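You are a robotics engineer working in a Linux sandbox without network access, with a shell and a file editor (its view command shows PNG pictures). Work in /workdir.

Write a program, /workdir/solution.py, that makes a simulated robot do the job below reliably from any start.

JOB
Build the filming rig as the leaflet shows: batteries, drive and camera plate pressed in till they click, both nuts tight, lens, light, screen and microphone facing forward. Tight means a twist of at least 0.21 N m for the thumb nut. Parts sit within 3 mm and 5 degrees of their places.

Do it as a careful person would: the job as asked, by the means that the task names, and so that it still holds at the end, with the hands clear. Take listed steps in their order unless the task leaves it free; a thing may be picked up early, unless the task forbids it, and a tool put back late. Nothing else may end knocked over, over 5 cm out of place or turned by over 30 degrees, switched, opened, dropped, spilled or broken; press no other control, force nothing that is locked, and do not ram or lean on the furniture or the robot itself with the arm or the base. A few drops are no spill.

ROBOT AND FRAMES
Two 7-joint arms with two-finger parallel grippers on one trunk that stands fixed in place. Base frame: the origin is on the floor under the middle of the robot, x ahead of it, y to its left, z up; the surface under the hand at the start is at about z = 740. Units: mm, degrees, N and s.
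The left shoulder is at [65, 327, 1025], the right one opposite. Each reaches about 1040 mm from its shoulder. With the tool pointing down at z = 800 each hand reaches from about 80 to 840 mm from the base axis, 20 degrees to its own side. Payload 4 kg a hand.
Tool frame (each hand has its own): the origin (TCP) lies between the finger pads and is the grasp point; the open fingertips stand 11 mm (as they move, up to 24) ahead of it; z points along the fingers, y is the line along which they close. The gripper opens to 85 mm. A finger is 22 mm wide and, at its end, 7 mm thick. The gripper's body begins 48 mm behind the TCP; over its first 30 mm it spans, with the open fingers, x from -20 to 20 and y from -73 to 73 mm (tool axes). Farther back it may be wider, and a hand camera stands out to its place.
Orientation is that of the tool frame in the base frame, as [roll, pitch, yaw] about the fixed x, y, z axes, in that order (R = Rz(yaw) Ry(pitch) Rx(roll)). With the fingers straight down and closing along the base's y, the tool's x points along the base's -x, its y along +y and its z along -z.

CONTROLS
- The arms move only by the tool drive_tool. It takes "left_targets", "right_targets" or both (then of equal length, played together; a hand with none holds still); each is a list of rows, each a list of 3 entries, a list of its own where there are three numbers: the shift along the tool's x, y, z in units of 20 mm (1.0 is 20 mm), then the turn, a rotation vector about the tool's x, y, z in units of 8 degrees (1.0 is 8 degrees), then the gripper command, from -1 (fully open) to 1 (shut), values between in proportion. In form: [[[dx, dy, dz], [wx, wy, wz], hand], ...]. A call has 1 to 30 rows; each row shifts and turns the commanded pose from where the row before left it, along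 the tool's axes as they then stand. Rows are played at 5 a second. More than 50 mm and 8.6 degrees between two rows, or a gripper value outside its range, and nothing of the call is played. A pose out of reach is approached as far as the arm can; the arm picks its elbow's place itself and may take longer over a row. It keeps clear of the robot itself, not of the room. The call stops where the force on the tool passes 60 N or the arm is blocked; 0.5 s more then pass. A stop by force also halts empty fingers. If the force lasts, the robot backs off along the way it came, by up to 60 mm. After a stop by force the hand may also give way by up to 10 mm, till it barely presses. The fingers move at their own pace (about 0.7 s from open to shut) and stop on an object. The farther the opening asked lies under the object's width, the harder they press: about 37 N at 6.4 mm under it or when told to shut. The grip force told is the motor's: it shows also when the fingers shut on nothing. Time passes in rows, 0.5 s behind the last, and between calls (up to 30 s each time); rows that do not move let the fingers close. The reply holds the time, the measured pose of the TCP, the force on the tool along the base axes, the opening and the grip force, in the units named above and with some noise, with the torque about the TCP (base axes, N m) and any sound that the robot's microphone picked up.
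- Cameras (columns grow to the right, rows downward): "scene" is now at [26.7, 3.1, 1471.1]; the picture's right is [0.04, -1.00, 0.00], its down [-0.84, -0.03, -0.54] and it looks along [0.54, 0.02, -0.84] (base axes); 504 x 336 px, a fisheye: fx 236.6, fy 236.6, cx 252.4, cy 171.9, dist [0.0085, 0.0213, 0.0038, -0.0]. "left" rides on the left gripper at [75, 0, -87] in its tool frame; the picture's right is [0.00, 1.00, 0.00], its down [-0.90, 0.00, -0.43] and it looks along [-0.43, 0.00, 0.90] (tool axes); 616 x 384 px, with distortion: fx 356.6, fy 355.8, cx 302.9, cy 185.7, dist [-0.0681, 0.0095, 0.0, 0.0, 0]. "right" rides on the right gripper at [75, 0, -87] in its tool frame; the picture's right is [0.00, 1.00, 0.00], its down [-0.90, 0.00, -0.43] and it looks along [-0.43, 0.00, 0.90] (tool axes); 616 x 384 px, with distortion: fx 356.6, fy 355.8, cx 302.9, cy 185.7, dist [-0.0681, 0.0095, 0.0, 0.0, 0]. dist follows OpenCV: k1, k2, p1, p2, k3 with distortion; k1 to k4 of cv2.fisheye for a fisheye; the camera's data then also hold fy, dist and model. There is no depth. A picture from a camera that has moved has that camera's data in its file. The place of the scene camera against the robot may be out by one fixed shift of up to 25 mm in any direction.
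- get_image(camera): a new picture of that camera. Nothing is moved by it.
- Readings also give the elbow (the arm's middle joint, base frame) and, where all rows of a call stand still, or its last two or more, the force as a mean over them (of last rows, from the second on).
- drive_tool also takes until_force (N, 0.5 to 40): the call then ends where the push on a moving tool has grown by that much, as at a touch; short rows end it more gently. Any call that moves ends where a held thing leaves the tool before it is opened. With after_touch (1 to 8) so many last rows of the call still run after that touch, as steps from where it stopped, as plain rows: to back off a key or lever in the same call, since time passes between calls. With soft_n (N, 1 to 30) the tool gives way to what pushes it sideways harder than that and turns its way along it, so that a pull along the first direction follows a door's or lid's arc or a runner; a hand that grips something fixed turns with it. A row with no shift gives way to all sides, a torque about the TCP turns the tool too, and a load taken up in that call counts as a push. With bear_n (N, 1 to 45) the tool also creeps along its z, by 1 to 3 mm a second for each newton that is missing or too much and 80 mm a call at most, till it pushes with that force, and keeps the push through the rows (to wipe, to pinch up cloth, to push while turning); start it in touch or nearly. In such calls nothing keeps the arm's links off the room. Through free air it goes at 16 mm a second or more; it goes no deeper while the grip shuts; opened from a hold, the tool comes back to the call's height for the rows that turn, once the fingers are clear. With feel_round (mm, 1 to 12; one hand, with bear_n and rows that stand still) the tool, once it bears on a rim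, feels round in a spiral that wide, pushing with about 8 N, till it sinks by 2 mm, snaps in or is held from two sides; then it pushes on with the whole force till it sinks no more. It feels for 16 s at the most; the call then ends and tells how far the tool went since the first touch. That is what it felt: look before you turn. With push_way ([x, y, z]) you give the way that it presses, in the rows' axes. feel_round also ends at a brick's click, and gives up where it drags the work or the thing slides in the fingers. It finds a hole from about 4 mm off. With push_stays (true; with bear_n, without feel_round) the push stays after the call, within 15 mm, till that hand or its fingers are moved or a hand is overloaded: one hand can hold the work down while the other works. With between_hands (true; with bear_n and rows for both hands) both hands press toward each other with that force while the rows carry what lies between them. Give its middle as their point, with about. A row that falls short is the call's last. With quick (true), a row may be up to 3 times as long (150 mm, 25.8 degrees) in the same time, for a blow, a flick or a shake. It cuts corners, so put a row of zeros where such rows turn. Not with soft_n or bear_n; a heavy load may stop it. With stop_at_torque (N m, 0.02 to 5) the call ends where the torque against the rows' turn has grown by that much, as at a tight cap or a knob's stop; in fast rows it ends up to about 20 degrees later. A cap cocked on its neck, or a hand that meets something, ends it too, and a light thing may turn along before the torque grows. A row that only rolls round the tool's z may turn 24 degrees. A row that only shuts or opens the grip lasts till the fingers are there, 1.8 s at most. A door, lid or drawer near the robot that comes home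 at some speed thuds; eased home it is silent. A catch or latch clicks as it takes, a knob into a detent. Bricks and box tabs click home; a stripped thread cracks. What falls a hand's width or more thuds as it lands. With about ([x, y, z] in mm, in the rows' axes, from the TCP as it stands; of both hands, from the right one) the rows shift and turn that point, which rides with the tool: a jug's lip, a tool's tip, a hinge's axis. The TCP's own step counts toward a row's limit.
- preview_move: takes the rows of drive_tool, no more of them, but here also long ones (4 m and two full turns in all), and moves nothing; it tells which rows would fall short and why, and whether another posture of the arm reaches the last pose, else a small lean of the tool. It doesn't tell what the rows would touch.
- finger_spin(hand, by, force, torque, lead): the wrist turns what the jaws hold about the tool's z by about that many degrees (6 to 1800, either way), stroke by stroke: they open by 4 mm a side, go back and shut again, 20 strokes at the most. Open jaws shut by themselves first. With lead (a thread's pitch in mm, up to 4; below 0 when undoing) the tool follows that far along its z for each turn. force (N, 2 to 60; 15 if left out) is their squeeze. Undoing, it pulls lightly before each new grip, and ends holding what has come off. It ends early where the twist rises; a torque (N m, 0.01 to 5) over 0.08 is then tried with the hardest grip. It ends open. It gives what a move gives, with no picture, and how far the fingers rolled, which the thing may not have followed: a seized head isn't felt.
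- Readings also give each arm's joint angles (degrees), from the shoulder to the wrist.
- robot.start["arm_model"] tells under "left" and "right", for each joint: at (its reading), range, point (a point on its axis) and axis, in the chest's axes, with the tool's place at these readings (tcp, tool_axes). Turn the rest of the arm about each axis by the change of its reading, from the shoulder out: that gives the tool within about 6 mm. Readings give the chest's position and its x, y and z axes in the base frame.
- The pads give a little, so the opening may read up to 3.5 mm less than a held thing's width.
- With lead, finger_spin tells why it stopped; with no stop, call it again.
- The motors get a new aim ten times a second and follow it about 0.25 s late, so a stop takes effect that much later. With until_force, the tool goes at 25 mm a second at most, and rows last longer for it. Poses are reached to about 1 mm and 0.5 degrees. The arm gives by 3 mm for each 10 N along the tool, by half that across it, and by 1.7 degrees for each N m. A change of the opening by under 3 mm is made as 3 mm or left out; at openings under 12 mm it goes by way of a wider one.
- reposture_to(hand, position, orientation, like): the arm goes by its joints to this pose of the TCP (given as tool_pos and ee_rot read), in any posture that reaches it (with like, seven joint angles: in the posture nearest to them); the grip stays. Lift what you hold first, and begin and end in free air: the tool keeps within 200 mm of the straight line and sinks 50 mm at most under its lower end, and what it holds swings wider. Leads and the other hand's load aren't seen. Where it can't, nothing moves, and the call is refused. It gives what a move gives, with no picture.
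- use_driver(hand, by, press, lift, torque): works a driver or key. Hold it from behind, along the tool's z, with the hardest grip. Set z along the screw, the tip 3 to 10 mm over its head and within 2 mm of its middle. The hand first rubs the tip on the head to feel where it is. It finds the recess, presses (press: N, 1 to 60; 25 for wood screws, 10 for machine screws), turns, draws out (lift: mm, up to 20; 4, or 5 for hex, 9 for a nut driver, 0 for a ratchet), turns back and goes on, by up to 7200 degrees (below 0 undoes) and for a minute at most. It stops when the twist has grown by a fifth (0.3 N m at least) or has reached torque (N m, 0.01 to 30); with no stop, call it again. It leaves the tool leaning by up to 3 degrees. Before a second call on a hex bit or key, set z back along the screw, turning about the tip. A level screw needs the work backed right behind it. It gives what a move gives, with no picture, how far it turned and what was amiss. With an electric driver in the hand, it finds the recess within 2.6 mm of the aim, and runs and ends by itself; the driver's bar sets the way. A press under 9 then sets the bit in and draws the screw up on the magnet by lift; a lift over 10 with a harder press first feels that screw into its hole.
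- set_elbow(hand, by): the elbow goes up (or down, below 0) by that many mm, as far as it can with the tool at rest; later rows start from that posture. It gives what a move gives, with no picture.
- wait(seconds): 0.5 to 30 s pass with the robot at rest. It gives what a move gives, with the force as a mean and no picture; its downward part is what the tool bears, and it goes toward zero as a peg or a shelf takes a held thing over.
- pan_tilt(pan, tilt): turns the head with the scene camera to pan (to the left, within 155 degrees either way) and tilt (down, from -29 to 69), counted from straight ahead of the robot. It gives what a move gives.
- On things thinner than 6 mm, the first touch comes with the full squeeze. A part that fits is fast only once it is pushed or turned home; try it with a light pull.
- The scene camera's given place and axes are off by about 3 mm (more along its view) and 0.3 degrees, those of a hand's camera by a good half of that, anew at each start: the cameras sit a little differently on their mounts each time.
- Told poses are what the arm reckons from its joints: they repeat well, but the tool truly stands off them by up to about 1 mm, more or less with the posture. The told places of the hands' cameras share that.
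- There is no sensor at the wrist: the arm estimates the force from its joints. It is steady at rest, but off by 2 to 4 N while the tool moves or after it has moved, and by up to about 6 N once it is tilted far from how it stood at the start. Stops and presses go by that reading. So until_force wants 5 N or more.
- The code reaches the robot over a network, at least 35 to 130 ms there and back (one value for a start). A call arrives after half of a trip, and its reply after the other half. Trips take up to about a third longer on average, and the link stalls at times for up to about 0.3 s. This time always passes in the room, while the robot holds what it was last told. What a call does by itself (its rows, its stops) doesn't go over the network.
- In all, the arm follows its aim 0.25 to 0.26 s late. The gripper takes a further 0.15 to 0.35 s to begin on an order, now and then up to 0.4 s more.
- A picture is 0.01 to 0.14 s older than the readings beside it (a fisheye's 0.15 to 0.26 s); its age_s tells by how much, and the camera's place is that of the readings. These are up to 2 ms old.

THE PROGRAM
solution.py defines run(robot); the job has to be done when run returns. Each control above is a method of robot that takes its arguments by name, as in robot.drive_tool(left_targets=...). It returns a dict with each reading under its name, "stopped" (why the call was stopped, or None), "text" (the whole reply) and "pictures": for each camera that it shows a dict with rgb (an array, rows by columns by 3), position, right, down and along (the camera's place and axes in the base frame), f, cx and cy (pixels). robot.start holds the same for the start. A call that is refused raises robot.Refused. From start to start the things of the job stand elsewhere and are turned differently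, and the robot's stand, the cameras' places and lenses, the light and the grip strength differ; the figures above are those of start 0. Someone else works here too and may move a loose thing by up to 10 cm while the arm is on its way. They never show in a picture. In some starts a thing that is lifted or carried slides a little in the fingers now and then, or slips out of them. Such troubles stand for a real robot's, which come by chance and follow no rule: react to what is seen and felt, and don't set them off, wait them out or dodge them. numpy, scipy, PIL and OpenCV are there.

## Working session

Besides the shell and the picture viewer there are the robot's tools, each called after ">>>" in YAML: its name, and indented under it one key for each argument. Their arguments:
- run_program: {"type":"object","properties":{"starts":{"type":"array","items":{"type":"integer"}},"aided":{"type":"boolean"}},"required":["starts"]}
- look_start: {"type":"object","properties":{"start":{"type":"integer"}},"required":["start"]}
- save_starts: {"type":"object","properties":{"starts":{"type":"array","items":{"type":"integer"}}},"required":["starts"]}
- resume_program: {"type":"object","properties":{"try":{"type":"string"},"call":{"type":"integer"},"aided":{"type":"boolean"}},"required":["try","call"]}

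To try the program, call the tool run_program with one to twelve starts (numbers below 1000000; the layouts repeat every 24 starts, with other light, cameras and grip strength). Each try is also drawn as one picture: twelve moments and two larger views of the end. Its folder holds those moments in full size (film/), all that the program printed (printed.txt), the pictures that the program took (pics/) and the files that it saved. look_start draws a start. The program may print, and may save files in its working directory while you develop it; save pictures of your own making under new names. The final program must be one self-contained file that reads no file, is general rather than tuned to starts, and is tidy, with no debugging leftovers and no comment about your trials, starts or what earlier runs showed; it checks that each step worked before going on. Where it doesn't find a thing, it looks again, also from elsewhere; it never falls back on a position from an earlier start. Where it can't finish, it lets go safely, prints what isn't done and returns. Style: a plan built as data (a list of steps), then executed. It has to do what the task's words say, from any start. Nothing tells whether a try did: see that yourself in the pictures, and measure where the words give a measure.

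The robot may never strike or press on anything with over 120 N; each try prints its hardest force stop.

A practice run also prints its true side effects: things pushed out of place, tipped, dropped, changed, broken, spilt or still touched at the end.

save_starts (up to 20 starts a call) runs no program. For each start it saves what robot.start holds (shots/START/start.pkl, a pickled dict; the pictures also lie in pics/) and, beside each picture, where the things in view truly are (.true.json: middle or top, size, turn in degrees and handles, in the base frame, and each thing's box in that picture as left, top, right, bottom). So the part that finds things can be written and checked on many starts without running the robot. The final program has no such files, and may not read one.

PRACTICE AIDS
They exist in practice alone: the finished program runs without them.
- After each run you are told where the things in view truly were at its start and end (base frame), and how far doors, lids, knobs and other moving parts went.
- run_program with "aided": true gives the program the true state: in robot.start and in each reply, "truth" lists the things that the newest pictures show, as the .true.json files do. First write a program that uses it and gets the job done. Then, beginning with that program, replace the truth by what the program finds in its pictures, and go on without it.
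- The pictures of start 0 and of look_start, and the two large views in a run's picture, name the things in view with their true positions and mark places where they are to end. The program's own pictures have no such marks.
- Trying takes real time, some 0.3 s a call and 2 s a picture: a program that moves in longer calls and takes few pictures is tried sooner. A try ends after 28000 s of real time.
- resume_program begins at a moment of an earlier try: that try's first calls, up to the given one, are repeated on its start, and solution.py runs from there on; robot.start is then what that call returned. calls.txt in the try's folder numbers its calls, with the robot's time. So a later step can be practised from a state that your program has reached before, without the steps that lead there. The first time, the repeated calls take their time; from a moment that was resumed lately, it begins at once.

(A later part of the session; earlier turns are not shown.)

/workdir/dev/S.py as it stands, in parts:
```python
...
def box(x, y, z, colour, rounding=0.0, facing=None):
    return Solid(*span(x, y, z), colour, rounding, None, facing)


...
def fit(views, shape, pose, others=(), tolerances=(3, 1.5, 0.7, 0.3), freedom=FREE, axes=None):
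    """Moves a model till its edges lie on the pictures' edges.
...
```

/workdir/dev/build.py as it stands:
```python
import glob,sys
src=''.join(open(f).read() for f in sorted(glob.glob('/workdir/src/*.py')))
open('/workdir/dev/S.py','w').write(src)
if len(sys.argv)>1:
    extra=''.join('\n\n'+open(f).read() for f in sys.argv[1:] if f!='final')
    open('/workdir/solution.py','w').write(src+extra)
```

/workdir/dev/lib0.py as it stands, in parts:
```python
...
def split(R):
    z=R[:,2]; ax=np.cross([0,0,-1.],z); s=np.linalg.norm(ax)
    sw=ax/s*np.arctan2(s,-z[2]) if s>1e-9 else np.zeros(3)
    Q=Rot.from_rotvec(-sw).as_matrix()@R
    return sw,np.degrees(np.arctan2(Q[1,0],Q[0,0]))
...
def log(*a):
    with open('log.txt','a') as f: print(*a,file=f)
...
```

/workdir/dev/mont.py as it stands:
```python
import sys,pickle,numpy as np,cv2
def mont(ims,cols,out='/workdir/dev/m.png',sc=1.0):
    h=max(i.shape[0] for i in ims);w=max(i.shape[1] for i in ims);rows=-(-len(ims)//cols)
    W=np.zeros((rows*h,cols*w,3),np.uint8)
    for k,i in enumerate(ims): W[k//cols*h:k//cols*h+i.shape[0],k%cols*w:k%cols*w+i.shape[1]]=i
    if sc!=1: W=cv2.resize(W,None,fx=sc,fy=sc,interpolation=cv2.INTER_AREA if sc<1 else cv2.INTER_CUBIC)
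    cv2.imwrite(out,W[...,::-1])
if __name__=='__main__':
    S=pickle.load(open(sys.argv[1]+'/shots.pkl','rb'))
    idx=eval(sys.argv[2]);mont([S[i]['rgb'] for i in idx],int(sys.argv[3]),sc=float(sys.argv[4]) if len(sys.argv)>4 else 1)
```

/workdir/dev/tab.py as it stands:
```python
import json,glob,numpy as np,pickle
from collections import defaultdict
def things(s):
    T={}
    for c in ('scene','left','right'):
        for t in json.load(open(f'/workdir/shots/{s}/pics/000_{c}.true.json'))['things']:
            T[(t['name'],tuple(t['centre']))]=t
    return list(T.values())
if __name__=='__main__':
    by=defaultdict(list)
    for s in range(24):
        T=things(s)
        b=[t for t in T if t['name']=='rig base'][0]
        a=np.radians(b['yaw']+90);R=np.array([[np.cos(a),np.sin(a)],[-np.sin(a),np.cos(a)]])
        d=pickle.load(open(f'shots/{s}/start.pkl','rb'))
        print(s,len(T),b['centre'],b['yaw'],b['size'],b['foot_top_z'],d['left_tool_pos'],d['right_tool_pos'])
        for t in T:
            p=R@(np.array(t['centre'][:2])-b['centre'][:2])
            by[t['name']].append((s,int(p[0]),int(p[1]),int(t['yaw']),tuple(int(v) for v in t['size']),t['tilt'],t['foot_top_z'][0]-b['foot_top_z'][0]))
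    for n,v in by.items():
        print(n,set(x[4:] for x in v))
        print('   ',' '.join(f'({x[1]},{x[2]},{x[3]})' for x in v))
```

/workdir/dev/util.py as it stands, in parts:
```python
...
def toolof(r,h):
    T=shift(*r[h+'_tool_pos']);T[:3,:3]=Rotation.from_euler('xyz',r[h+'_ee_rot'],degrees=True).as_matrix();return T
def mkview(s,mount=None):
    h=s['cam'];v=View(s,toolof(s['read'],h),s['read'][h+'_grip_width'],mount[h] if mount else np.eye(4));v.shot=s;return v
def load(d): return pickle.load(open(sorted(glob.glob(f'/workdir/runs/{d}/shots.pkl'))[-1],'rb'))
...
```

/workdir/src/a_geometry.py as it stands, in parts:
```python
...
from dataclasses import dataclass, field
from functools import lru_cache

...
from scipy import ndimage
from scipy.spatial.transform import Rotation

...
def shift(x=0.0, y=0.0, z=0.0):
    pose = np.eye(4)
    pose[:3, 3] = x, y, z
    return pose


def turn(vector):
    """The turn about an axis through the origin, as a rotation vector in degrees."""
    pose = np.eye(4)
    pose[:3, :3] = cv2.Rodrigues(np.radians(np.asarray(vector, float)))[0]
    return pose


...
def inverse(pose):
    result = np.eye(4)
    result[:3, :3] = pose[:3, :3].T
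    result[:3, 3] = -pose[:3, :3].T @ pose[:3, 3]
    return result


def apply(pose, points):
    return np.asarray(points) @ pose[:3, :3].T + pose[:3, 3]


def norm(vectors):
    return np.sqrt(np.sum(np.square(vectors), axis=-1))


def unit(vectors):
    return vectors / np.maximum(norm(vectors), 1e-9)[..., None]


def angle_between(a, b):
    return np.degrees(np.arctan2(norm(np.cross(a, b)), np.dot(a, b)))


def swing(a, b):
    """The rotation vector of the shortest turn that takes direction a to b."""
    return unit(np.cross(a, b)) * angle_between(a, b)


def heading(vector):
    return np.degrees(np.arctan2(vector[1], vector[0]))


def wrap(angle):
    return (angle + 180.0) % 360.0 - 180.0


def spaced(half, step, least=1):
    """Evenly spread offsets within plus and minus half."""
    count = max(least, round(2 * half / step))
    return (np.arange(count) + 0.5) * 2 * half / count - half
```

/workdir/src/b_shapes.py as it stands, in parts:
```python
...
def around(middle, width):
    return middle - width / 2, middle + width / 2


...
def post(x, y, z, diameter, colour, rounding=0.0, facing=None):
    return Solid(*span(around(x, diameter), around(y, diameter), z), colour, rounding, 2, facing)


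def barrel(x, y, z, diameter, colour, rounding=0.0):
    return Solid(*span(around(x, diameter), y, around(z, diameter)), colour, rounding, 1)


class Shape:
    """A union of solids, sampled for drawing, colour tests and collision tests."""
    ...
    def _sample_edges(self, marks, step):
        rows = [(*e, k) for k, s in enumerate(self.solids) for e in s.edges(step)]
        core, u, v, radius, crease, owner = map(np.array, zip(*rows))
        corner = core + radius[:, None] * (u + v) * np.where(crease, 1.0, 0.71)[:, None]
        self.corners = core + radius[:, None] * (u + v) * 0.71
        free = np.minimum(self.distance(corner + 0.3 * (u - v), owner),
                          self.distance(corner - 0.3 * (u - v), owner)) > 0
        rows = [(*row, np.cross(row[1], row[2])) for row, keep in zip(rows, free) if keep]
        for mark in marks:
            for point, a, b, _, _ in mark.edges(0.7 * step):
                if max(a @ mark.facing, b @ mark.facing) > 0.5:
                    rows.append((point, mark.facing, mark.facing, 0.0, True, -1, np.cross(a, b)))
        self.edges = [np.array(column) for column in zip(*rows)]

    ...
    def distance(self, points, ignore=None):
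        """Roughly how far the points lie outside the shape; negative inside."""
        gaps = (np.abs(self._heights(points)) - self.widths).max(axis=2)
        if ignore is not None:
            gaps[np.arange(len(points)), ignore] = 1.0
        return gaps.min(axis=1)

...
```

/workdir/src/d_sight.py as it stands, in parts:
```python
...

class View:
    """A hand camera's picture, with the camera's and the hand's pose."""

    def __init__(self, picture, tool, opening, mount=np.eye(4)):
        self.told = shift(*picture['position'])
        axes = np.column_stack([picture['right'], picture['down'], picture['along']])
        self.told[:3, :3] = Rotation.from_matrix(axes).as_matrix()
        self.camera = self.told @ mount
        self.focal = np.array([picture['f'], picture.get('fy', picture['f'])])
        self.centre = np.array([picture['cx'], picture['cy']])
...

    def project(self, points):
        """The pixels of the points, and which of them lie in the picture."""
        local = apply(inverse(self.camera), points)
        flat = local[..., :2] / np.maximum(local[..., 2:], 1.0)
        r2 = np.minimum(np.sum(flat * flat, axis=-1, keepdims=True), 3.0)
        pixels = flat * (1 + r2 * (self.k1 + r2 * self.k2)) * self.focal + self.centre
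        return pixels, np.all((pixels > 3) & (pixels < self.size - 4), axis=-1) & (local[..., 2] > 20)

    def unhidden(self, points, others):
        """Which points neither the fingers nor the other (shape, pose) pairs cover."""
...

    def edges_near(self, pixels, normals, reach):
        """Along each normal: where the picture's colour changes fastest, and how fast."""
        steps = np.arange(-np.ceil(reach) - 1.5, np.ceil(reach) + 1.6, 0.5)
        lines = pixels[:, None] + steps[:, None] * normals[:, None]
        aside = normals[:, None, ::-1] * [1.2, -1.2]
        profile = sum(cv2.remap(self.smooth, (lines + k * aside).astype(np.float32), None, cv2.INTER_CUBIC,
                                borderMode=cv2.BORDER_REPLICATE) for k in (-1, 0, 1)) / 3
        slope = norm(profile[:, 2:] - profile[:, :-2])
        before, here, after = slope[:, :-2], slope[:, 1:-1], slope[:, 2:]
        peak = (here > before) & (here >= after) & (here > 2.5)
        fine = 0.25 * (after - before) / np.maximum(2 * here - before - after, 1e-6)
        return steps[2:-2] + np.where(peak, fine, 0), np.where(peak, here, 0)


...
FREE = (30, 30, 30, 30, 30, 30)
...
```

View /workdir/dev/m2.png

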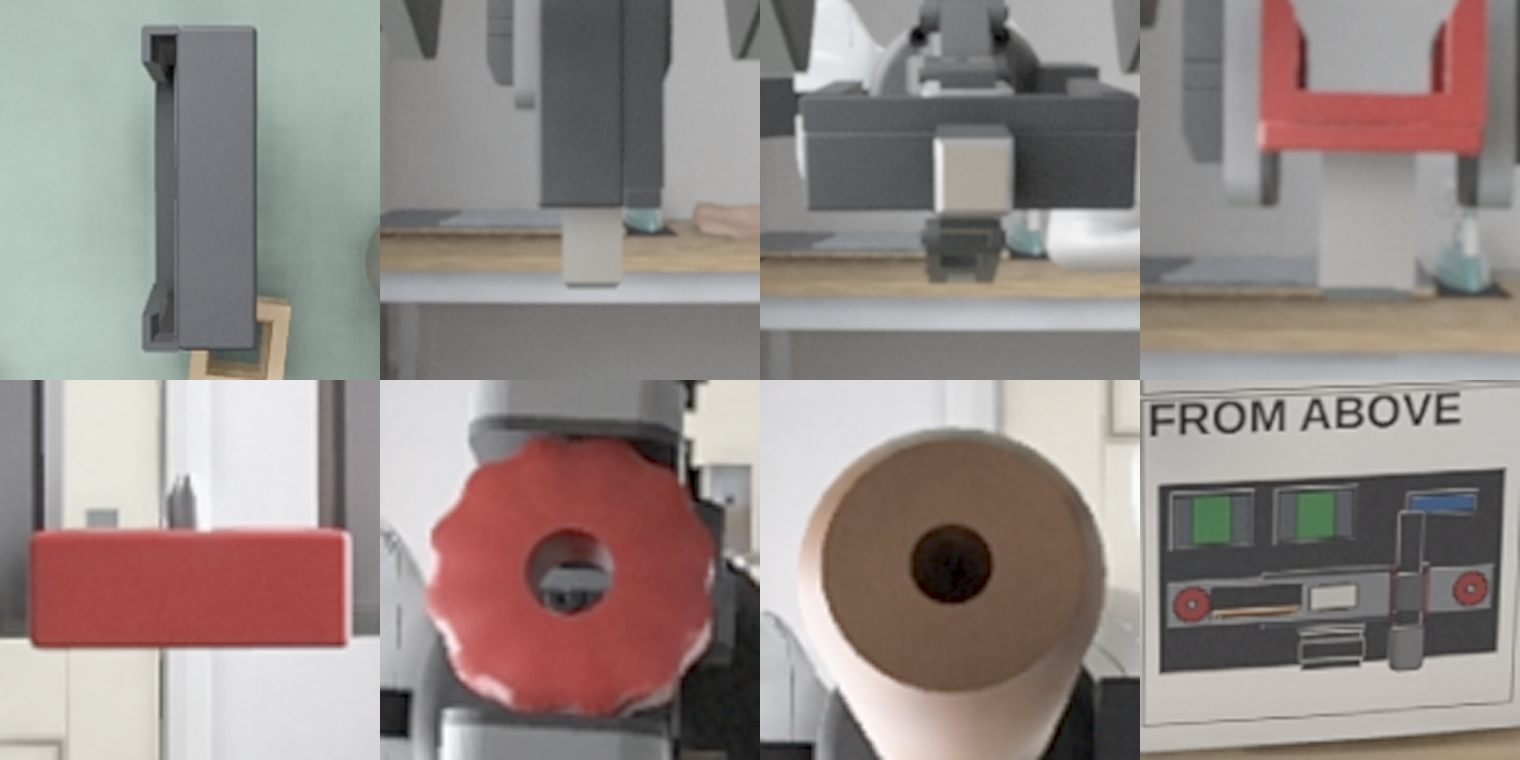

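```bash
cd /workdir; cat > src/c_parts.py <<'E'


# ------------------------------------------------------------------------------- parts
# A part's frame has z up and its front toward -y, as it sits in the finished rig.

@dataclass
class Pinch:
    """A place to grip: the line the fingers close along, a point on it, the width there."""
    closing: np.ndarray
    point: tuple
    width: float
    depths: tuple
    cost: float = 0.0


@dataclass
class Kind:
    shape: Shape
    tint: str
    pinches: list
    reversible: bool = False
    round_about: np.ndarray = None
    either_way_up: bool = False


def socket(x, y, width, depth, z):
    return [box(around(x, width), around(y, depth), z, 'grey'),
            box(around(x, width - 5), around(y, depth - 5), (z[1], z[1]), 'grey', facing=Z)]


def both_sides(near, far):
    return (-far, -near), (near, far)


def foot(y=0.0):
    return box(14.2, around(y, 14.2), (0, 23), 'metal', 1)


BASE = Kind(Shape([box(270, 150, (0, 12), 'dark', 1),
                   *socket(-95, 45, 64.3, 44.3, (12, 20)), *socket(-15, 45, 64.3, 44.3, (12, 20)),
                   *socket(87.5, 50, 58.2, 20.3, (12, 25)), *socket(0, -20, 58.3, 46.3, (12, 17)),
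                   *(post(x, -20, (8, 133), 7.8, 'metal', 2) for x in (-110, 110))], 7.0), 'plain', [])
BATTERY = Kind(Shape([box(56, 36, (0, 26), 'grey', 1.2), box(28.2, 35.6, (26, 26), 'green', facing=Z),
                      *(box(28.2, (18 * s, 18 * s), (7, 25.8), 'green', facing=s * Y) for s in (-1, 1))], 4.0),
               'cell', [Pinch(Y, (0, 0, 18), 36, (8, 5)), Pinch(X, (0, 0, 18), 56, (8, 5), 4),
                        Pinch(Z, (0, 0, 13), 26, (8, 0), 20)], reversible=True)
DRIVE = Kind(Shape([box(50, 12, (0, 60), 'blue', 2.2)], 4.0),
             'blue', [Pinch(Y, (0, 0, 40), 12, (18, 10)), Pinch(X, (0, 0, 42), 50, (16, 8, 3, -2), 10)],
             reversible=True, either_way_up=True)
PLATE = Kind(Shape([box(50, 38, (0, 14), 'red', 1), *(post(x, 0, (10, 20.5), 3.6, 'metal', 1.5) for x in (-15, 15))], 4.0),
             'red', [Pinch(Y, (0, 0, 9), 38, (2.5,)), Pinch(X, (0, 0, 9), 50, (2.5,), 4),
                     Pinch(Z, (0, 0, 7), 14, (8, 0), 20)], reversible=True)
CAMERA = Kind(Shape([box(112, 45, (0, 68), 'dark', 1.5), barrel(0, (-58.5, -20), 35, 48, 'dark', 2.5),
                     post(38, 0, (66, 72.5), 19.5, 'dark', 0.5), post(-40, 1.5, (66, 73), 16, 'dark', 0.5),
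                     post(-22, 1.8, (66, 73), 8.3, 'metal', 0.5)], 5.0),
              'plain', [*(Pinch(Y, (x, 0, 52), 45, (18, 10)) for x in (-38, 38)), Pinch(X, (0, -40, 35), 48, (12,), 30),
                        *(Pinch(Z, (0, 4, 34), 68, (14, 6), 40),)])
GRIP = Kind(Shape([post(0, 0, (4, 96), 33, 'brown', 0.5), post(0, 0, (0, 100), 30.3, 'brown'),
                   post(0, 0, (100, 100), 8.7, 'metal', facing=Z), post(0, 0, (0, 0), 10, 'metal', facing=-Z)], 4.5),
            'brown', [Pinch(Y, (0, 0, 80), 33, (18, 12, 6)), Pinch(Y, (0, 0, 25), 33, (12, 6), 20)],
            round_about=Z, either_way_up=True)
BAR = Kind(Shape([box(256, 36, (0, 8), 'grey'), *(s for x in (-60, 0, 60) for s in socket(x, 0, 22.1, 22.1, (8, 21))),
                  *(post(x, 0, (z, z), 8.4, 'metal', facing=up) for x in (-110, 110) for z, up in ((8, Z), (0, -Z)))], 5.0),
           'plain', [Pinch(Y, (x, 0, 4), 36, (12, 7, 2.5), abs(x) / 2) for x in (0, -30, 30, -80, 80)], reversible=True)
NUT = Kind(Shape([post(0, 0, (0, 14), 28.3, 'red', 2), post(0, 0, (14, 14), 8.1, 'metal', facing=Z),
                  post(0, 0, (0, 0), 8.5, 'metal', facing=-Z)], 2.5),
           'red', [Pinch(Y, (0, 0, 7), 29, (4.5, 2))], round_about=Z, either_way_up=True)
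LIGHT = Kind(Shape([box(72, 18, (20, 70.5), 'dark', 1), foot(-2), box(70, (-17, -8), (20, 24.5), 'dark'),
                    box(64, (-9, -9), (25, 66.5), 'white', facing=-Y),
                    *(box(x, (-16.7, -8), (20, 72), 'dark') for x in both_sides(33.7, 36)),
                    *(box(x, (-16.7, -14.6), (20, 72), 'dark') for x in both_sides(28.1, 36))], 4.0),
             'plain', [Pinch(Y, (0, 0, 52), 18, (18, 10)), Pinch(X, (0, -3, 52), 72, (16, 8, 3), 10)])
RECEIVER = Kind(Shape([box(36, 18, (22, 56), 'white', 1.8), foot(), box(26, (-9, -9), (34, 51), 'screen', facing=-Y)], 3.0),
                'plain', [Pinch(Y, (0, 0, 40), 18, (16, 10)), Pinch(X, (0, 0, 42), 36, (16, 8, 3, 0), 4)])
CRADLE = Kind(Shape([box(29.7, 44.4, (20, 24), 'red', 0.7), foot(),
                     *(box(29.7, y, (22, 28), 'red') for y in both_sides(16.4, 22.2)),
                     *(box(x, y, (22, 43.5), 'red') for x in both_sides(10.4, 14.85) for y in both_sides(16.4, 22.2))], 3.0),
              'red', [Pinch(Y, (0, 0, 25), 44.4, (9, 5)), Pinch(X, (0, 0, 23), 29.7, (7, 4), 3)], reversible=True)
FILTER = Kind(Shape([box(64, 3, (0, 62), 'orange', 0.3)], 4.0),
              'orange', [Pinch(Y, (0, 0, 48), 3, (14,)), Pinch(X, (0, 0, 48), 64, (8, 0.5, -4), 15),
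                         *(Pinch(Y, (x, 0, 16), 3, (8,), 25) for x in (-18, 18))], reversible=True, either_way_up=True)
MICROPHONE = Kind(Shape([barrel(0, (-40, 64.5), 0, 19.5, 'dark', 1.5), barrel(0, 30, 0, 24, 'grey', 0.5),
                         barrel(0, (-63.5, -40), 0, 26.2, 'grey', 6), barrel(0, (-52, -27.5), 0, 26.2, 'grey', 1)], 4.0),
                  'plain', [Pinch(X, (0, 0, 0), 24, (9, 6))], round_about=Y)
E
python3 dev/build.py; cat >> dev/util.py <<'E'
KN={'rig base':BASE,'rig battery':BATTERY,'video drive':DRIVE,'camera plate':PLATE,'video camera':CAMERA,'wooden grip':GRIP,'top bar':BAR,'thumb nut':NUT,'video light':LIGHT,'sound receiver':RECEIVER,'microphone cradle':CRADLE,'warm filter':FILTER,'microphone':MICROPHONE}
def truepose(t): return shift(*t['centre'])@turn(Z*t['yaw'])@shift(*-KN[t['name']].shape.middle)
E
cat > dev/t.py <<'E'
from util import *
from tab import things
from collections import defaultdict
D=defaultdict(list)
def uv(c):
    c=c.astype(float)+8;return np.stack([np.log(c[...,0]/c[...,1]),np.log(c[...,2]/c[...,1]),np.log(c.mean(-1))],-1)
def do(v,T,tag):
    items=[(t['name'],KN[t['name']].shape,truepose(t)) for t in T if t['name'] in KN and t['tilt']<5]
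    U=uv(v.smooth);m=(U[...,0]+U[...,1]*.7<-.17)&(U[...,0]>-.45)&(U[...,1]<.12)&(U[...,0]<-.04);mat=np.median(U[m],0)
    D['matabs'].append(mat[None]);ref=mat-[-.19,-.12,0]
    D['mat'].append((U[m]-ref)[::200])
    d=[t for t in T if t['name']=='video drive'][0]['centre'];P=np.array([[d[0]-110+a,d[1]+90+b,740] for a in range(-150,150,10) for b in (-520,-540,500,520,540)],float)
    px,ok=v.project(P);ok[ok]=v.unhidden(P[ok],[i[1:] for i in items]);px=px[ok].round().astype(int);D['wood'].append(U[px[:,1],px[:,0]]-ref)
    for n,sh,P in items:
        P,s=fit([v],sh,P,freedom=(3,3,1,.1,.1,.5),tolerances=(3,1))
        W=apply(P,sh.skin);e=apply(inverse(P),v.eye);px,ok=v.project(W);ok&=np.sum(unit(e-sh.skin)*sh.skin_normals,1)>.3
        ok[ok]=v.unhidden(apply(P,sh.skin+.5*sh.skin_normals)[ok],[i[1:] for i in items if i[1] is not sh]+[(sh,P)])
        px=px.round().astype(int)
        for c in set(sh.skin_colours):
            k=ok&(sh.skin_colours==c);D[n+':'+c].append(U[px[k,1],px[k,0]]-ref)
    return mat
for s in range(24):
    d=pickle.load(open(f'/workdir/shots/{s}/start.pkl','rb'))
    for h in ('left','right'): do(View(d['pictures'][h],toolof(d,h),85),things(s),s)
for k in range(24,30):
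    m=np.array([do(mkview(s),s['truth'],k) for s in load(f'007_start{k}')[:12]])
    if k<26: print(m[::2].T)
for n,v in D.items():
    v=np.vstack(v);print(f'{n:24}',*[np.percentile(v[:,i],[2,15,50,85,98]) for i in range(3)])
E
time python3 dev/t.py; awk '/ go /' runs/006_start0/log.txt | python3 -c "
import sys,re
for l in sys.stdin:
    e=[float(x) for x in re.findall(r'-?\d+\.\d*',l.split('err')[1])[:6]]
    if max(map(abs,e))>4: print(l.strip()[:170])" | head -8
```

```text
[[-0.16 -0.15 -0.15 -0.16 -0.16 -0.16]
 [-0.11 -0.11 -0.11 -0.11 -0.1  -0.11]
 [ 5.01  5.11  5.19  5.13  5.11  5.06]]
[[-0.17 -0.17 -0.17 -0.17 -0.17 -0.17]
 [-0.08 -0.08 -0.08 -0.08 -0.08 -0.08]
 [ 4.99  5.1   5.1   5.11  5.01  5.04]]
matabs                   [-0.2  -0.18 -0.17 -0.15 -0.14] [-0.12 -0.11 -0.08 -0.05 -0.04] [4.92 5.01 5.11 5.25 5.33]
mat                      [-0.22 -0.2  -0.19 -0.18 -0.16] [-0.15 -0.13 -0.12 -0.11 -0.1 ] [-0.82 -0.21 -0.    0.1   0.21]
wood                     [-0.01  0.08  0.13  0.17  0.18] [-0.37 -0.33 -0.29 -0.24 -0.15] [-0.21 -0.04  0.12  0.22  0.29]
rig base:dark            [-0.15 -0.06 -0.05 -0.04 -0.03] [-0.05  0.01  0.03  0.04  0.06] [-1.34 -0.78 -0.53 -0.23  0.06]
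rig base:grey            [-0.09 -0.07 -0.06 -0.04 -0.03] [-0.    0.02  0.04  0.06  0.08] [-1.19 -0.88 -0.55 -0.19  0.07]
rig base:metal           [-0.19 -0.15 -0.07 -0.04 -0.  ] [-0.13 -0.09 -0.01  0.04  0.07] [-1.39 -1.13 -0.77 -0.39  0.36]
wooden grip:metal        [0.06 0.12 0.2  0.27 0.31] [-0.3  -0.26 -0.17 -0.11 -0.09] [-0.7  -0.37 -0.11  0.1   0.2 ]
wooden grip:brown        [-0.11  0.05  0.24  0.34  0.37] [-0.42 -0.38 -0.3  -0.19 -0.11] [-1.6  -1.32 -1.05 -0.57  0.13]
video camera:dark        [-0.2  -0.09 -0.07 -0.05 -0.01] [-0.12 -0.03  0.04  0.06  0.07] [-1.91 -1.25 -0.42 -0.18  0.01]
video camera:metal       [-0.09 -0.08 -0.06 -0.03 -0.02] [-0.06 -0.02  0.02  0.06  0.08] [-1.03 -0.76 -0.42  0.2   0.42]
top bar:grey             [-0.13 -0.09 -0.07 -0.06 -0.04] [-0.03  0.03  0.05  0.06  0.08] [-1.   -0.45 -0.02  0.16  0.25]
top bar:metal            [-0.19 -0.15 -0.12 -0.08 -0.07] [-0.05  0.02  0.09  0.13  0.21] [-2.22 -1.78 -1.38 -0.97  0.05]
video light:dark         [-0.2  -0.13 -0.06 -0.03  0.06] [-0.18 -0.1  -0.03  0.02  0.04] [-1.94 -1.69 -1.25 -0.56 -0.17]
video light:metal        [-0.25 -0.22 -0.2  -0.15  0.02] [-0.23 -0.14 -0.12 -0.1  -0.08] [-1.53 -1.23 -1.06 -0.77 -0.6 ]
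video light:white        [-0.05 -0.04 -0.03 -0.01  0.02] [-0.26 -0.19 -0.15 -0.12 -0.09] [-1.11 -0.63 -0.06  0.21  0.3 ]
warm filter:orange       [-0.03  0.03  0.31  0.4   0.42] [-1.04 -0.98 -0.68 -0.31 -0.16] [-0.77 -0.37 -0.16  0.26  0.33]
sound receiver:screen    [-0.86 -0.66 -0.4  -0.18  0.06] [-0.6  -0.48 -0.29 -0.11 -0.01] [-1.52 -1.22 -0.72 -0.3  -0.02]
sound receiver:metal     [-0.23 -0.22 -0.19 -0.12  0.01] [-0.22 -0.15 -0.12 -0.11 -0.08] [-1.08 -0.84 -0.6  -0.32 -0.14]
sound receiver:white     [-0.14 -0.09 -0.05 -0.02  0.01] [-0.13 -0.09 -0.06 -0.04 -0.01] [-0.46 -0.14  0.18  0.44  0.54]
microphone cradle:metal  [-0.23 -0.15  0.2   0.48  0.72] [-0.26 -0.18 -0.12 -0.1  -0.09] [-1.52 -1.   -0.81 -0.58 -0.46]
microphone cradle:red    [0.16 0.61 1.01 1.24 1.41] [-0.2  -0.12 -0.07 -0.03 -0.01] [-1.07 -0.68 -0.42 -0.2   0.15]
microphone:dark          [-0.16 -0.11 -0.06 -0.04  0.05] [-0.11 -0.03  0.02  0.04  0.06] [-1.38 -1.13 -0.8  -0.49 -0.2 ]
microphone:grey          [-0.13 -0.09 -0.07 -0.05 -0.04] [-0.05  0.    0.03  0.06  0.07] [-0.93 -0.53 -0.2  -0.    0.15]
rig battery:grey         [-0.31 -0.22 -0.14 -0.1  -0.04] [-0.16 -0.05  0.03  0.07  0.08] [-1.44 -1.14 -0.42  0.17  0.3 ]
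rig battery:green        [-0.85 -0.68 -0.51 -0.35 -0.2 ] [-0.66 -0.51 -0.37 -0.23 -0.12] [-1.26 -0.81  0.08  0.22  0.32]
thumb nut:metal          [0.86 1.15 1.42 1.71 1.91] [-0.14 -0.09 -0.06 -0.03 -0.  ] [-2.11 -1.78 -1.4  -1.04 -0.85]
thumb nut:red            [0.07 0.46 0.88 1.09 1.23] [-0.24 -0.12 -0.07 -0.03 -0.01] [-1.26 -0.72 -0.35 -0.12  0.09]
video drive:blue         [-0.73 -0.66 -0.49 -0.19  0.12] [-0.26  0.11  0.42  0.54  0.56] [-1.13 -0.86 -0.58 -0.06  0.32]
camera plate:metal       [0.19 0.43 0.71 0.99 1.22] [-0.09 -0.07 -0.04 -0.01  0.  ] [-0.91 -0.72 -0.46 -0.06  0.24]
camera plate:red         [0.26 0.62 0.95 1.12 1.21] [-0.18 -0.11 -0.05 -0.02  0.  ] [-1.28 -0.6  -0.27 -0.08  0.08]
left go [ 480.   60. 1080.] -180 err [0.9 1.2 0.8] [-0.2 -0.4 86.5] [175.3, -44.4, 97.8, 68.2, 45.2, 100.1, 29.1] 78.0
left go [366. 432. 806.] -45 err [0.  0.2 4.2] [-0.3  0.3 -0.1] [111.2, -78.8, 80.5, 129.2, 75.0, 90.1, -16.2] 96.5
left go [293. 177. 799.] 19 err [ 8.4  2.  -1.5] [-3.   8.9 -0.2] [175.0, -59.9, 98.1, 145.1, 84.8, 75.4, -156.2] 109.5
left go [316. 280. 795.] -31 err [15.  -8.5 -3.8] [ 9.3 15.1  0.1] [139.2, -81.7, 77.8, 145.2, 82.4, 88.3, -74.4] 165.7
left go [ 480.   60. 1080.] -90 err [ 6.9  4.2 -0.8] [-0.1  2.5  2.9] [176.0, -49.4, 92.1, 64.4, 49.3, 105.7, 21.7] 184.2
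left go [ 480.   60. 1080.] -180 err [-6.6 -3.4  1.1] [ 0.  -2.6 -2.6] [175.2, -51.4, 82.6, 71.3, 56.8, 106.4, 108.6] 188.1
left go [ 480.   60. 1080.] 0 err [-64.1 -29.3   0.1] [ -1.4   0.6 -48.3] [176.4, -42.6, 93.3, 75.3, 41.8, 97.9, -25.9] 193.9
right go [ 480.   21. 1098.] -90 err [ 8.7 -4.   1.2] [-0.2  1.4 -0.2] [147.8, -36.5, 119.4, 100.7, -43.5, 45.4, -79.7] 194.7
real	0m8.360s
user	0m7.650s
sys	0m0.749s
```

```bash
cd /workdir; python3 - <<'E'
s=open('src/d_sight.py').read()
s=s.replace('''class View:
    """A hand''','''def ramp(values, low, high):
    return np.clip((values - low) / (high - low), 0, 1)


def colour_maps(rgb):
    """How well each pixel matches each colour, with the green board as the reference."""
    logs = np.log(rgb.astype(np.float32) + 8)
    red, blue, light = logs[..., 0] - logs[..., 1], logs[..., 2] - logs[..., 1], logs.mean(axis=2)
    board = (red + 0.7 * blue < -0.16) & (red > -0.3) & (red < -0.08) & (blue < 0.02) & (light > 4.4)
    reference = [np.median(c[board]) for c in (red, blue, light)] if board.mean() > 0.02 else (-0.17, -0.08, 5.1)
    red, blue, light = red - reference[0] - 0.19, blue - reference[1] - 0.12, light - reference[2]
    muted = ramp(red - blue, 0.24, 0.14) * ramp(blue - red, 0.42, 0.3) * ramp(red, -0.42, -0.32)
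    plain = muted * np.maximum(ramp(red + blue, -0.25, -0.17), ramp(light, -0.85, -1.15))
    green = ramp(red + blue, -0.45, -0.6) * ramp(red, -0.22, -0.32)
    warm = ramp(red - blue, 0.12, 0.24) * ramp(red, 0.55, 0.42) * ramp(blue, -0.6, -0.48)
    brown = warm * ramp(red - 0.1 * light, 0.17, 0.24)
    return {'plain': plain, 'grey': plain, 'dark': plain * ramp(light, 0.15, -0.15),
            'white': muted * ramp(red, -0.16, -0.11) * ramp(light, -0.8, -0.4),
            'green': green, 'cell': np.maximum(plain, green), 'screen': np.maximum(green, ramp(light, -0.6, -1.0)),
            'red': ramp(red + 2 * blue, 0.05, 0.25) * ramp(red, 0.15, 0.3), 'brown': brown,
            'orange': ramp(red - blue, 0.62, 0.85) * ramp(blue, -0.35, -0.5), 'wood': warm * ramp(light, -0.8, -0.5),
            'blue': ramp(blue - red, 0.35, 0.55) * ramp(blue, 0.08, 0.2),
            'board': ramp(np.hypot(red + 0.19, blue + 0.12), 0.1, 0.06) * ramp(light, -1.1, -0.8)}


class View:
    """A hand''')
s=s.replace('''    def project(self, points):''','''    @cached_property
    def colours(self):
        return {name: np.uint8(255 * match) for name, match in colour_maps(self.smooth).items()}

    def project(self, points):''')
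s=s.replace('''    def edges_near(self''','''    def cover(self, items):
        """The mask of the pixels on which these (shape, pose) pairs are seen."""
        mask = np.zeros(self.rgb.shape[:2], np.uint8)
        for shape, pose in items:
            for corners in shape.hulls:
                pixels, inside = self.project(apply(pose, corners))
                if inside.any() or self.project(apply(pose, corners.mean(axis=0)))[1]:
                    cv2.fillConvexPoly(mask, cv2.convexHull(np.int32(np.clip(pixels.round(), -3000, 3000))), 1)
        return cv2.dilate(mask, np.ones((5, 5))) > 0

    def layers(self, image, origin, cells, step):
        """Yields the image as it falls on each level of a grid, indexed by x and y."""
        lens = np.array([[self.focal[0], 0, self.centre[0]], [0, self.focal[1], self.centre[1]], [0, 0, 1]])
        straight = cv2.undistort(cv2.blur(image, (3, 3)), lens, np.array([self.k1, self.k2, 0, 0]))
        back = inverse(self.camera)
        for level in range(cells[2]):
            plane = lens @ np.column_stack([back[:3, 1] * step, back[:3, 0] * step, apply(back, origin + Z * level * step)])
            yield cv2.warpPerspective(straight, plane, (cells[1], cells[0]), flags=cv2.INTER_LINEAR | cv2.WARP_INVERSE_MAP)

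    def edges_near(self''')
open('src/d_sight.py','w').write(s)
s=open('src/a_geometry.py').read()
s=s.replace('import lru_cache','import cached_property, lru_cache').replace('from scipy.spatial.transform','from scipy.spatial import ConvexHull\nfrom scipy.spatial.transform')
open('src/a_geometry.py','w').write(s)
s=open('src/b_shapes.py').read()
s=s.replace('''        free = np.minimum(''','''        self.hulls = [self.corners[owner == k] if s.axis is not None
                      else s.middle + s.half * list(itertools.product((-1, 1), repeat=3)) for k, s in enumerate(self.solids)]
        free = np.minimum(''')
open('src/b_shapes.py','w').write(s)
s=open('src/c_parts.py').read()
s=s.replace('''@dataclass
class Kind:''','''@dataclass(eq=False)
class Kind:''').replace('''    either_way_up: bool = False
''','''    either_way_up: bool = False

    @cached_property
    def symmetries(self):
        """The half turns that leave the part looking and working the same."""
        turns = [0 * Z] + [180 * Z] * self.reversible + [180 * Y] * self.either_way_up
        turns += [180 * X] * (self.reversible and self.either_way_up)
        return [self.turned(vector) for vector in turns]

    def turned(self, vector):
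        middle = self.shape.solids[0].middle if self.round_about is None else self.shape.middle
        return shift(*middle) @ turn(vector) @ shift(*-middle)

    @cached_property
    def rests(self):
        """The distinct ways the part can lie on a table, its upright one first."""
        hull = ConvexHull(np.vstack(self.shape.hulls))
        a, b, c = hull.points[hull.simplices].transpose(1, 0, 2)
        normals, areas = hull.equations[:, :3], norm(np.cross(b - a, c - a))
        areas = (normals @ normals.T > 0.985) @ areas
        downs = [-Z]
        for down in normals[np.argsort(-areas)][:np.sum(areas > 0.2 * areas.max())]:
            images = np.array([s[:3, :3] @ d for s in self.symmetries for d in downs])
            axis = self.round_about
            gaps = norm(images - down) if axis is None else np.abs((images - down) @ axis)
            if gaps.min() > 0.25:
                downs.append(down)
        return [turn(swing(down, -Z) if down[2] < 0.999 else 180 * X) for down in downs]
''')
open('src/c_parts.py','w').write(s)
E
cat > src/e_find.py <<'E'


# ----------------------------------------------------------------------------- finding

TABLE_Z = 740.0
BOARD_Z = TABLE_Z + 8
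VOXEL = 4.0


def likeness(views, shape, pose, others=()):
    """How well the pictures' colours agree with the model's, from 0 to 1."""
    matches = {}
    for view in views:
        world = apply(pose, shape.skin + 0.4 * shape.skin_normals)
        pixels, seen = view.project(world)
        seen &= np.sum(unit(view.eye - world) @ pose[:3, :3] * shape.skin_normals, axis=1) > 0.2
        seen[seen] = view.unhidden(world[seen], [(shape, pose), *others])
        for colour in set(shape.skin_colours[seen]) - {'metal'}:
            columns, rows = pixels[seen & (shape.skin_colours == colour)].round().astype(int).T
            matches.setdefault(colour, []).extend(view.colours[colour][rows, columns] / 255)
    if not matches:
        return 0.0
    return np.average([np.mean(m) for m in matches.values()], weights=[min(len(m), 12) for m in matches.values()])


def best_views(views, point, count=5):
    showing = [view for view in views if view.project(point)[1]]
    return sorted(showing, key=lambda view: norm(view.eye - point) + 200 * ~view.unhidden(point[None], [])[0])[:count]


def colour_hull(views, tint, known, origin, cells):
    """For each voxel, how surely all views show the tint there, the known parts aside."""
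    total = np.zeros((cells[2], cells[0], cells[1], 2), np.float32)
    for view in views:
        explained = view.cover(known)
        if tint == 'cell':
            explained &= (view.colours['green'] < 128) | view.cover([k for k in known if k[0] is BATTERY.shape])
        usable = ~(explained | view.cover([(view.fingers, view.tool)]))
        image = np.float32(np.dstack([usable * view.colours[tint] / 255, usable]))
        for level, layer in enumerate(view.layers(image, origin, cells, VOXEL)):
            total[level] += layer
    return np.ascontiguousarray(((total[..., 0] / np.maximum(total[..., 1], 1.5)) ** 2).transpose(1, 2, 0))


@lru_cache(maxsize=None)
def templates(kind):
    """For each way of lying and each heading: the turn, and voxels in and around the part."""
    shape, chance = kind.shape, np.random.default_rng(0)
    inner = (shape.skin - np.minimum(2, shape.solids[0].half.min()) * shape.skin_normals)[shape.skin_colours != 'metal']
    outer = shape.skin + 7 * shape.skin_normals
    apart = shape.distance(outer) > 4
    turns, probes, drops = [], [], []
    for rest in kind.rests:
        free = outer[apart & (apply(rest, shape.skin_normals)[:, 2] > -0.5)]
        pairs = np.stack([chance.choice(inner, 90), chance.choice(free, 90)], axis=1) - shape.middle
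        upright = abs(rest[2, 2]) > 0.99
        sweep = 0 if upright and kind.round_about is Z else 90 if upright and kind.reversible else 180
        for angle in spaced(sweep, min(15, np.degrees(7 / shape.radius))):
            turns.append(turn(angle * Z) @ rest)
            probes.append(np.round(apply(turns[-1], pairs) / VOXEL).astype(int))
            drops.append(-apply(rest, shape.corners - shape.middle)[:, 2].min())
    return turns, probes, drops


def proposals(views, kind, known, low, high, count):
    """The poses between the corners low and high at which the part best fills its colour hull."""
    margin = kind.shape.radius + 12
    origin = np.array([low[0] - margin, low[1] - margin, TABLE_Z - 12])
    cells = [int(n) for n in np.ceil((high + margin * np.array([1, 1, 2]) - origin) / VOXEL)]
    hull = colour_hull(views, kind.tint, known, origin, cells)
    strides, border = np.array(hull.strides) // hull.itemsize, int(margin / VOXEL)
    likely = ndimage.maximum_filter(hull.max(axis=2), 3) > 0.45
    columns = (np.argwhere(likely[border:-border, border:-border]) + border) @ strides[:2]
    found = []
    for turned, probes, drop in zip(*templates(kind)):
        levels = np.round((np.arange(low[2], high[2] + 1, VOXEL) + drop - origin[2]) / VOXEL).astype(int)
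        spots, offsets = (columns[:, None] + levels).ravel(), probes @ strides
        for used, kept in ((8, 600), (30, 80), (90, 12)):
            values = hull.ravel().take(spots[:, None, None] + offsets[:used], mode='clip').mean(axis=1)
            scores = values[:, 0] - 0.8 * values[:, 1]
            order = np.argsort(-scores)[:kept]
            spots, scores = spots[order], scores[order]
        found += [(score, spot, turned) for score, spot in zip(scores, spots)]
    chosen = []
    for _, spot, turned in sorted(found, key=lambda item: -item[0]):
        middle = origin + VOXEL * np.array(np.unravel_index(spot, hull.shape))
        near = [pose for pose in chosen if norm(apply(pose, kind.shape.middle) - middle) < 0.8 * kind.shape.radius]
        if len(near) < 4 and all(np.sum(pose[:3, :3] * turned[:3, :3]) < 2.8 for pose in near):
            chosen.append(shift(*middle) @ turned @ shift(*-kind.shape.middle))
            if len(chosen) == count:
                break
    return chosen


def judged(views, kind, pose, others, tolerances=(4, 2, 1, 0.5), freedom=FREE):
    """Fits a part near a pose. Returns how well edges and colours agree, and the pose."""
    views = best_views(views, apply(pose, kind.shape.solids[0].middle))
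    pose, support = fit(views, kind.shape, pose, others, tolerances, freedom)
    return support * likeness(views, kind.shape, pose, others), pose


def find(views, kind, parts, low, high):
    """The best (score, pose) for a part whose foot lies between two corners, given the other parts."""
    others = [(part.kind.shape, part.pose) for part in parts]
    alike = ('plain', 'cell') if kind.tint in ('plain', 'cell') else (kind.tint,)
    known = [(part.kind.shape, part.pose) for part in parts if part.kind.tint in alike]
    results = [judged(views, kind, pose, others) for pose in proposals(views, kind, known, low, high, 8)]
    if not results:
        return 0.0, None
    best = max(results, key=lambda result: result[0])
    flips = [kind.turned(180 * axis) for axis in (X, Y, Z)]
    flips = [flip for flip in flips if not any(np.allclose(flip, same) for same in kind.symmetries)]
    return max([best] + [judged(views, kind, best[1] @ flip, others) for flip in flips], key=lambda result: result[0])
E
python3 dev/build.py; cat > dev/tfind.py <<'E'
from util import *
from types import SimpleNamespace as NS
ORDER=['rig base','video drive','warm filter','wooden grip','wooden grip','camera plate','microphone cradle','thumb nut','thumb nut','video camera','top bar','rig battery','rig battery','microphone','video light','sound receiver']
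for k in eval(sys.argv[1]):
    S=load(f'*_start{k}')[:12];V=[mkview(s) for s in S];T=S[0]['truth']
    d=[t for t in T if t['name']=='video drive'][0]['centre'];c=np.array([d[0]-110,d[1]+90,0])
    parts=[];line=[];t00=time.time()
    for n in ORDER:
        t0=time.time();K=KN[n];sc,P=find(V,K,parts,c+[-230,-520,740],c+[240,520,760]);m=apply(P,K.shape.middle)
        t=min((t for t in T if t['name']==n),key=lambda t:norm(m-t['centre']));e=m-t['centre']
        dy=wrap(heading(P[:3,0])-t['yaw']) if n!='microphone' else wrap(heading(P[:3,1])-90-t['yaw'])
        if K.reversible: dy=wrap(2*dy)/2
        tilt=angle_between(P[:3,2],Z)
        if K.either_way_up: tilt=min(tilt,180-tilt)
        if K.round_about is Z: dy=0
        if K.round_about is Y: tilt=0
        parts.append(NS(kind=K,pose=P));line.append(f'{sc:.2f}')
        if norm(e)>5 or abs(dy)>4 or abs(tilt-t['tilt'])>6 or len(sys.argv)>2: print('  ',k,n,round(sc,2),e.round(1),round(dy,1),round(tilt),t['tilt'],round(time.time()-t0,1),len(templates(K)[0]),len(K.rests))
    print(k,*line,round(time.time()-t00))
E
python3 dev/tfind.py [24] v;  python3 dev/tfind.py "range(25,30)"
```

```text
   24 rig base 0.25 [ -80.5 -363.    69.3] -85.4 101 0 19.2 755 5
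   24 video drive 0.41 [ 4.   0.9 -0.3] 0.4 0 0 0.5 88 3
   24 warm filter 0.44 [-0.6  1.2 -0.3] 0.1 0 0 0.6 60 2
   24 wooden grip 0.41 [4.  0.7 0.7] 0 0 0 0.7 51 2
   24 wooden grip 0.37 [ 0.6  1.  -0.9] 0 1 0 0.7 51 2
   24 camera plate 0.52 [ 0.6  0.2 -8.6] 0.4 179 0 0.6 105 4
   24 microphone cradle 0.31 [ 5.1 -3.1  8.5] -23.2 97 0 0.7 154 6
   24 thumb nut 0.56 [3.7 0.3 0.6] 0 2 0 0.3 1 1
   24 thumb nut 0.53 [-0.1  1.1 -1. ] 0 5 0 0.3 1 1
   24 video camera 0.46 [ 0.4  0.3 -2.1] -0.3 1 0 11.0 630 9
   24 top bar 0.5 [ 24.4  -1.3 -13.2] -0.2 177 3 8.3 348 4
   24 rig battery 0.43 [ 1.2  1.1 -0.3] 1.0 2 0 1.4 96 4
   24 rig battery 0.37 [ 4.6  0.5 -2. ] 0.3 1 0 1.4 96 4
   24 microphone 0.56 [4.5 1.1 1. ] -0.2 0 0 2.6 180 3
   24 video light 0.61 [ 4.  -0.   2.2] 0.3 1 0 3.5 329 7
   24 sound receiver 0.39 [1.8 1.2 0.4] 0.8 1 0 2.4 248 8
24 0.25 0.41 0.44 0.41 0.37 0.52 0.31 0.56 0.53 0.46 0.50 0.43 0.37 0.56 0.61 0.39 54
   25 rig base 0.27 [-209.2 -422.6   63.7] 96.6 81 0 17.9 755 5
   25 camera plate 0.49 [ 1.2  0.6 -6. ] -0.2 175 0 0.6 105 4
   25 thumb nut 0.4 [ 1.3 -0.1  0.1] 0 7 0 0.3 1 1
   25 video camera 0.28 [  64.4 -392.6  -44.9] -123.7 90 8 10.2 630 9
   25 top bar 0.47 [ 382.9 -206.9    4.9] -0.3 88 17 7.6 348 4
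25 0.27 0.46 0.51 0.41 0.36 0.49 0.56 0.56 0.40 0.28 0.47 0.55 0.50 0.56 0.54 0.47 53
   26 rig base 0.15 [   6.3 -374.8  -50.9] 73.7 125 0 19.7 755 5
   26 video drive 0.47 [-1.6  4.8 -0.1] -0.2 2 0 0.5 88 3
   26 microphone cradle 0.59 [1.6 2.6 5.2] -1.1 2 0 0.7 154 6
   26 thumb nut 0.43 [ 0.9  3.4 11.8] 0 6 26 0.3 1 1
   26 thumb nut 0.43 [-0.7  3.7 -0.6] 0 18 0 0.3 1 1
   26 video camera 0.6 [-0.9  4.1 -5.5] -179.6 179 0 9.8 630 9
   26 top bar 0.32 [ 82.6 443.3  -3.8] -74.6 91 8 7.4 348 4
   26 rig battery 0.44 [ 2.4  5.  -1.4] 0.2 1 0 1.4 96 4
26 0.15 0.47 0.50 0.39 0.36 0.69 0.59 0.43 0.43 0.60 0.32 0.49 0.44 0.58 0.63 0.66 53
   27 rig base 0.22 [ 390.3 -496.8   35.7] 172.6 65 0 17.7 755 5
   27 camera plate 0.7 [ -1.4   0.9 -10.1] 0.4 177 0 0.5 105 4
   27 microphone cradle 0.28 [-7.7  4.6  4.6] 89.6 85 0 0.6 154 6
   27 thumb nut 0.57 [-0.6 -1.7  1.6] 0 7 0 0.2 1 1
   27 video camera 0.48 [-1.5  0.8 -9.3] -180.0 179 0 9.9 630 9
   27 top bar 0.64 [ -0.3  -2.5 -10.2] 0.0 175 0 7.3 348 4
   27 rig battery 0.21 [  13.4 -163.1   33.1] 6.7 92 0 1.2 96 4
   27 video light 0.28 [-243.4  161.4  -31.1] -95.2 67 0 3.3 329 7
27 0.22 0.52 0.49 0.35 0.37 0.70 0.28 0.58 0.57 0.48 0.64 0.49 0.21 0.51 0.28 0.42 50
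   28 rig base 0.16 [ 329.6 -453.2   76.2] 85.3 80 0 17.4 755 5
   28 camera plate 0.63 [ 1.9 -0.4 -7.6] -0.4 178 0 0.6 105 4
   28 microphone cradle 0.21 [10.8 -5.2 12.5] -88.7 91 0 0.7 154 6
   28 video camera 0.57 [ 1.7 -0.1 -7.7] 179.9 179 0 9.2 630 9
   28 top bar 0.49 [-20.1  -1.6  -8.3] -0.3 165 15 7.0 348 4
   28 microphone 0.53 [ 0.9 -0.1  5.2] -0.1 0 1 2.4 180 3
   28 video light 0.43 [ 0.6 -0.5  6.8] -0.6 1 0 3.3 329 7
   28 sound receiver 0.47 [ 5.7 -9.8  8.2] -14.7 64 0 2.4 248 8
28 0.16 0.49 0.51 0.46 0.37 0.63 0.21 0.51 0.45 0.57 0.49 0.53 0.46 0.53 0.43 0.47 49
   29 rig base 0.26 [-137.  -405.4   84.2] 88.0 81 0 18.7 755 5
   29 camera plate 0.63 [ 0.9 -0.2 -4.2] 0.3 178 0 0.6 105 4
   29 video camera 0.59 [ 0.6  0.1 -3.9] 179.6 180 0 10.7 630 9
   29 rig battery 0.28 [  -9.1 -284.1   19.4] -76.1 91 0 1.5 96 4
   29 video light 0.26 [-172.2  270.3  -26. ] -120.3 60 0 4.2 329 7
29 0.26 0.50 0.34 0.48 0.39 0.63 0.55 0.57 0.52 0.59 0.54 0.53 0.28 0.46 0.26 0.58 55
```

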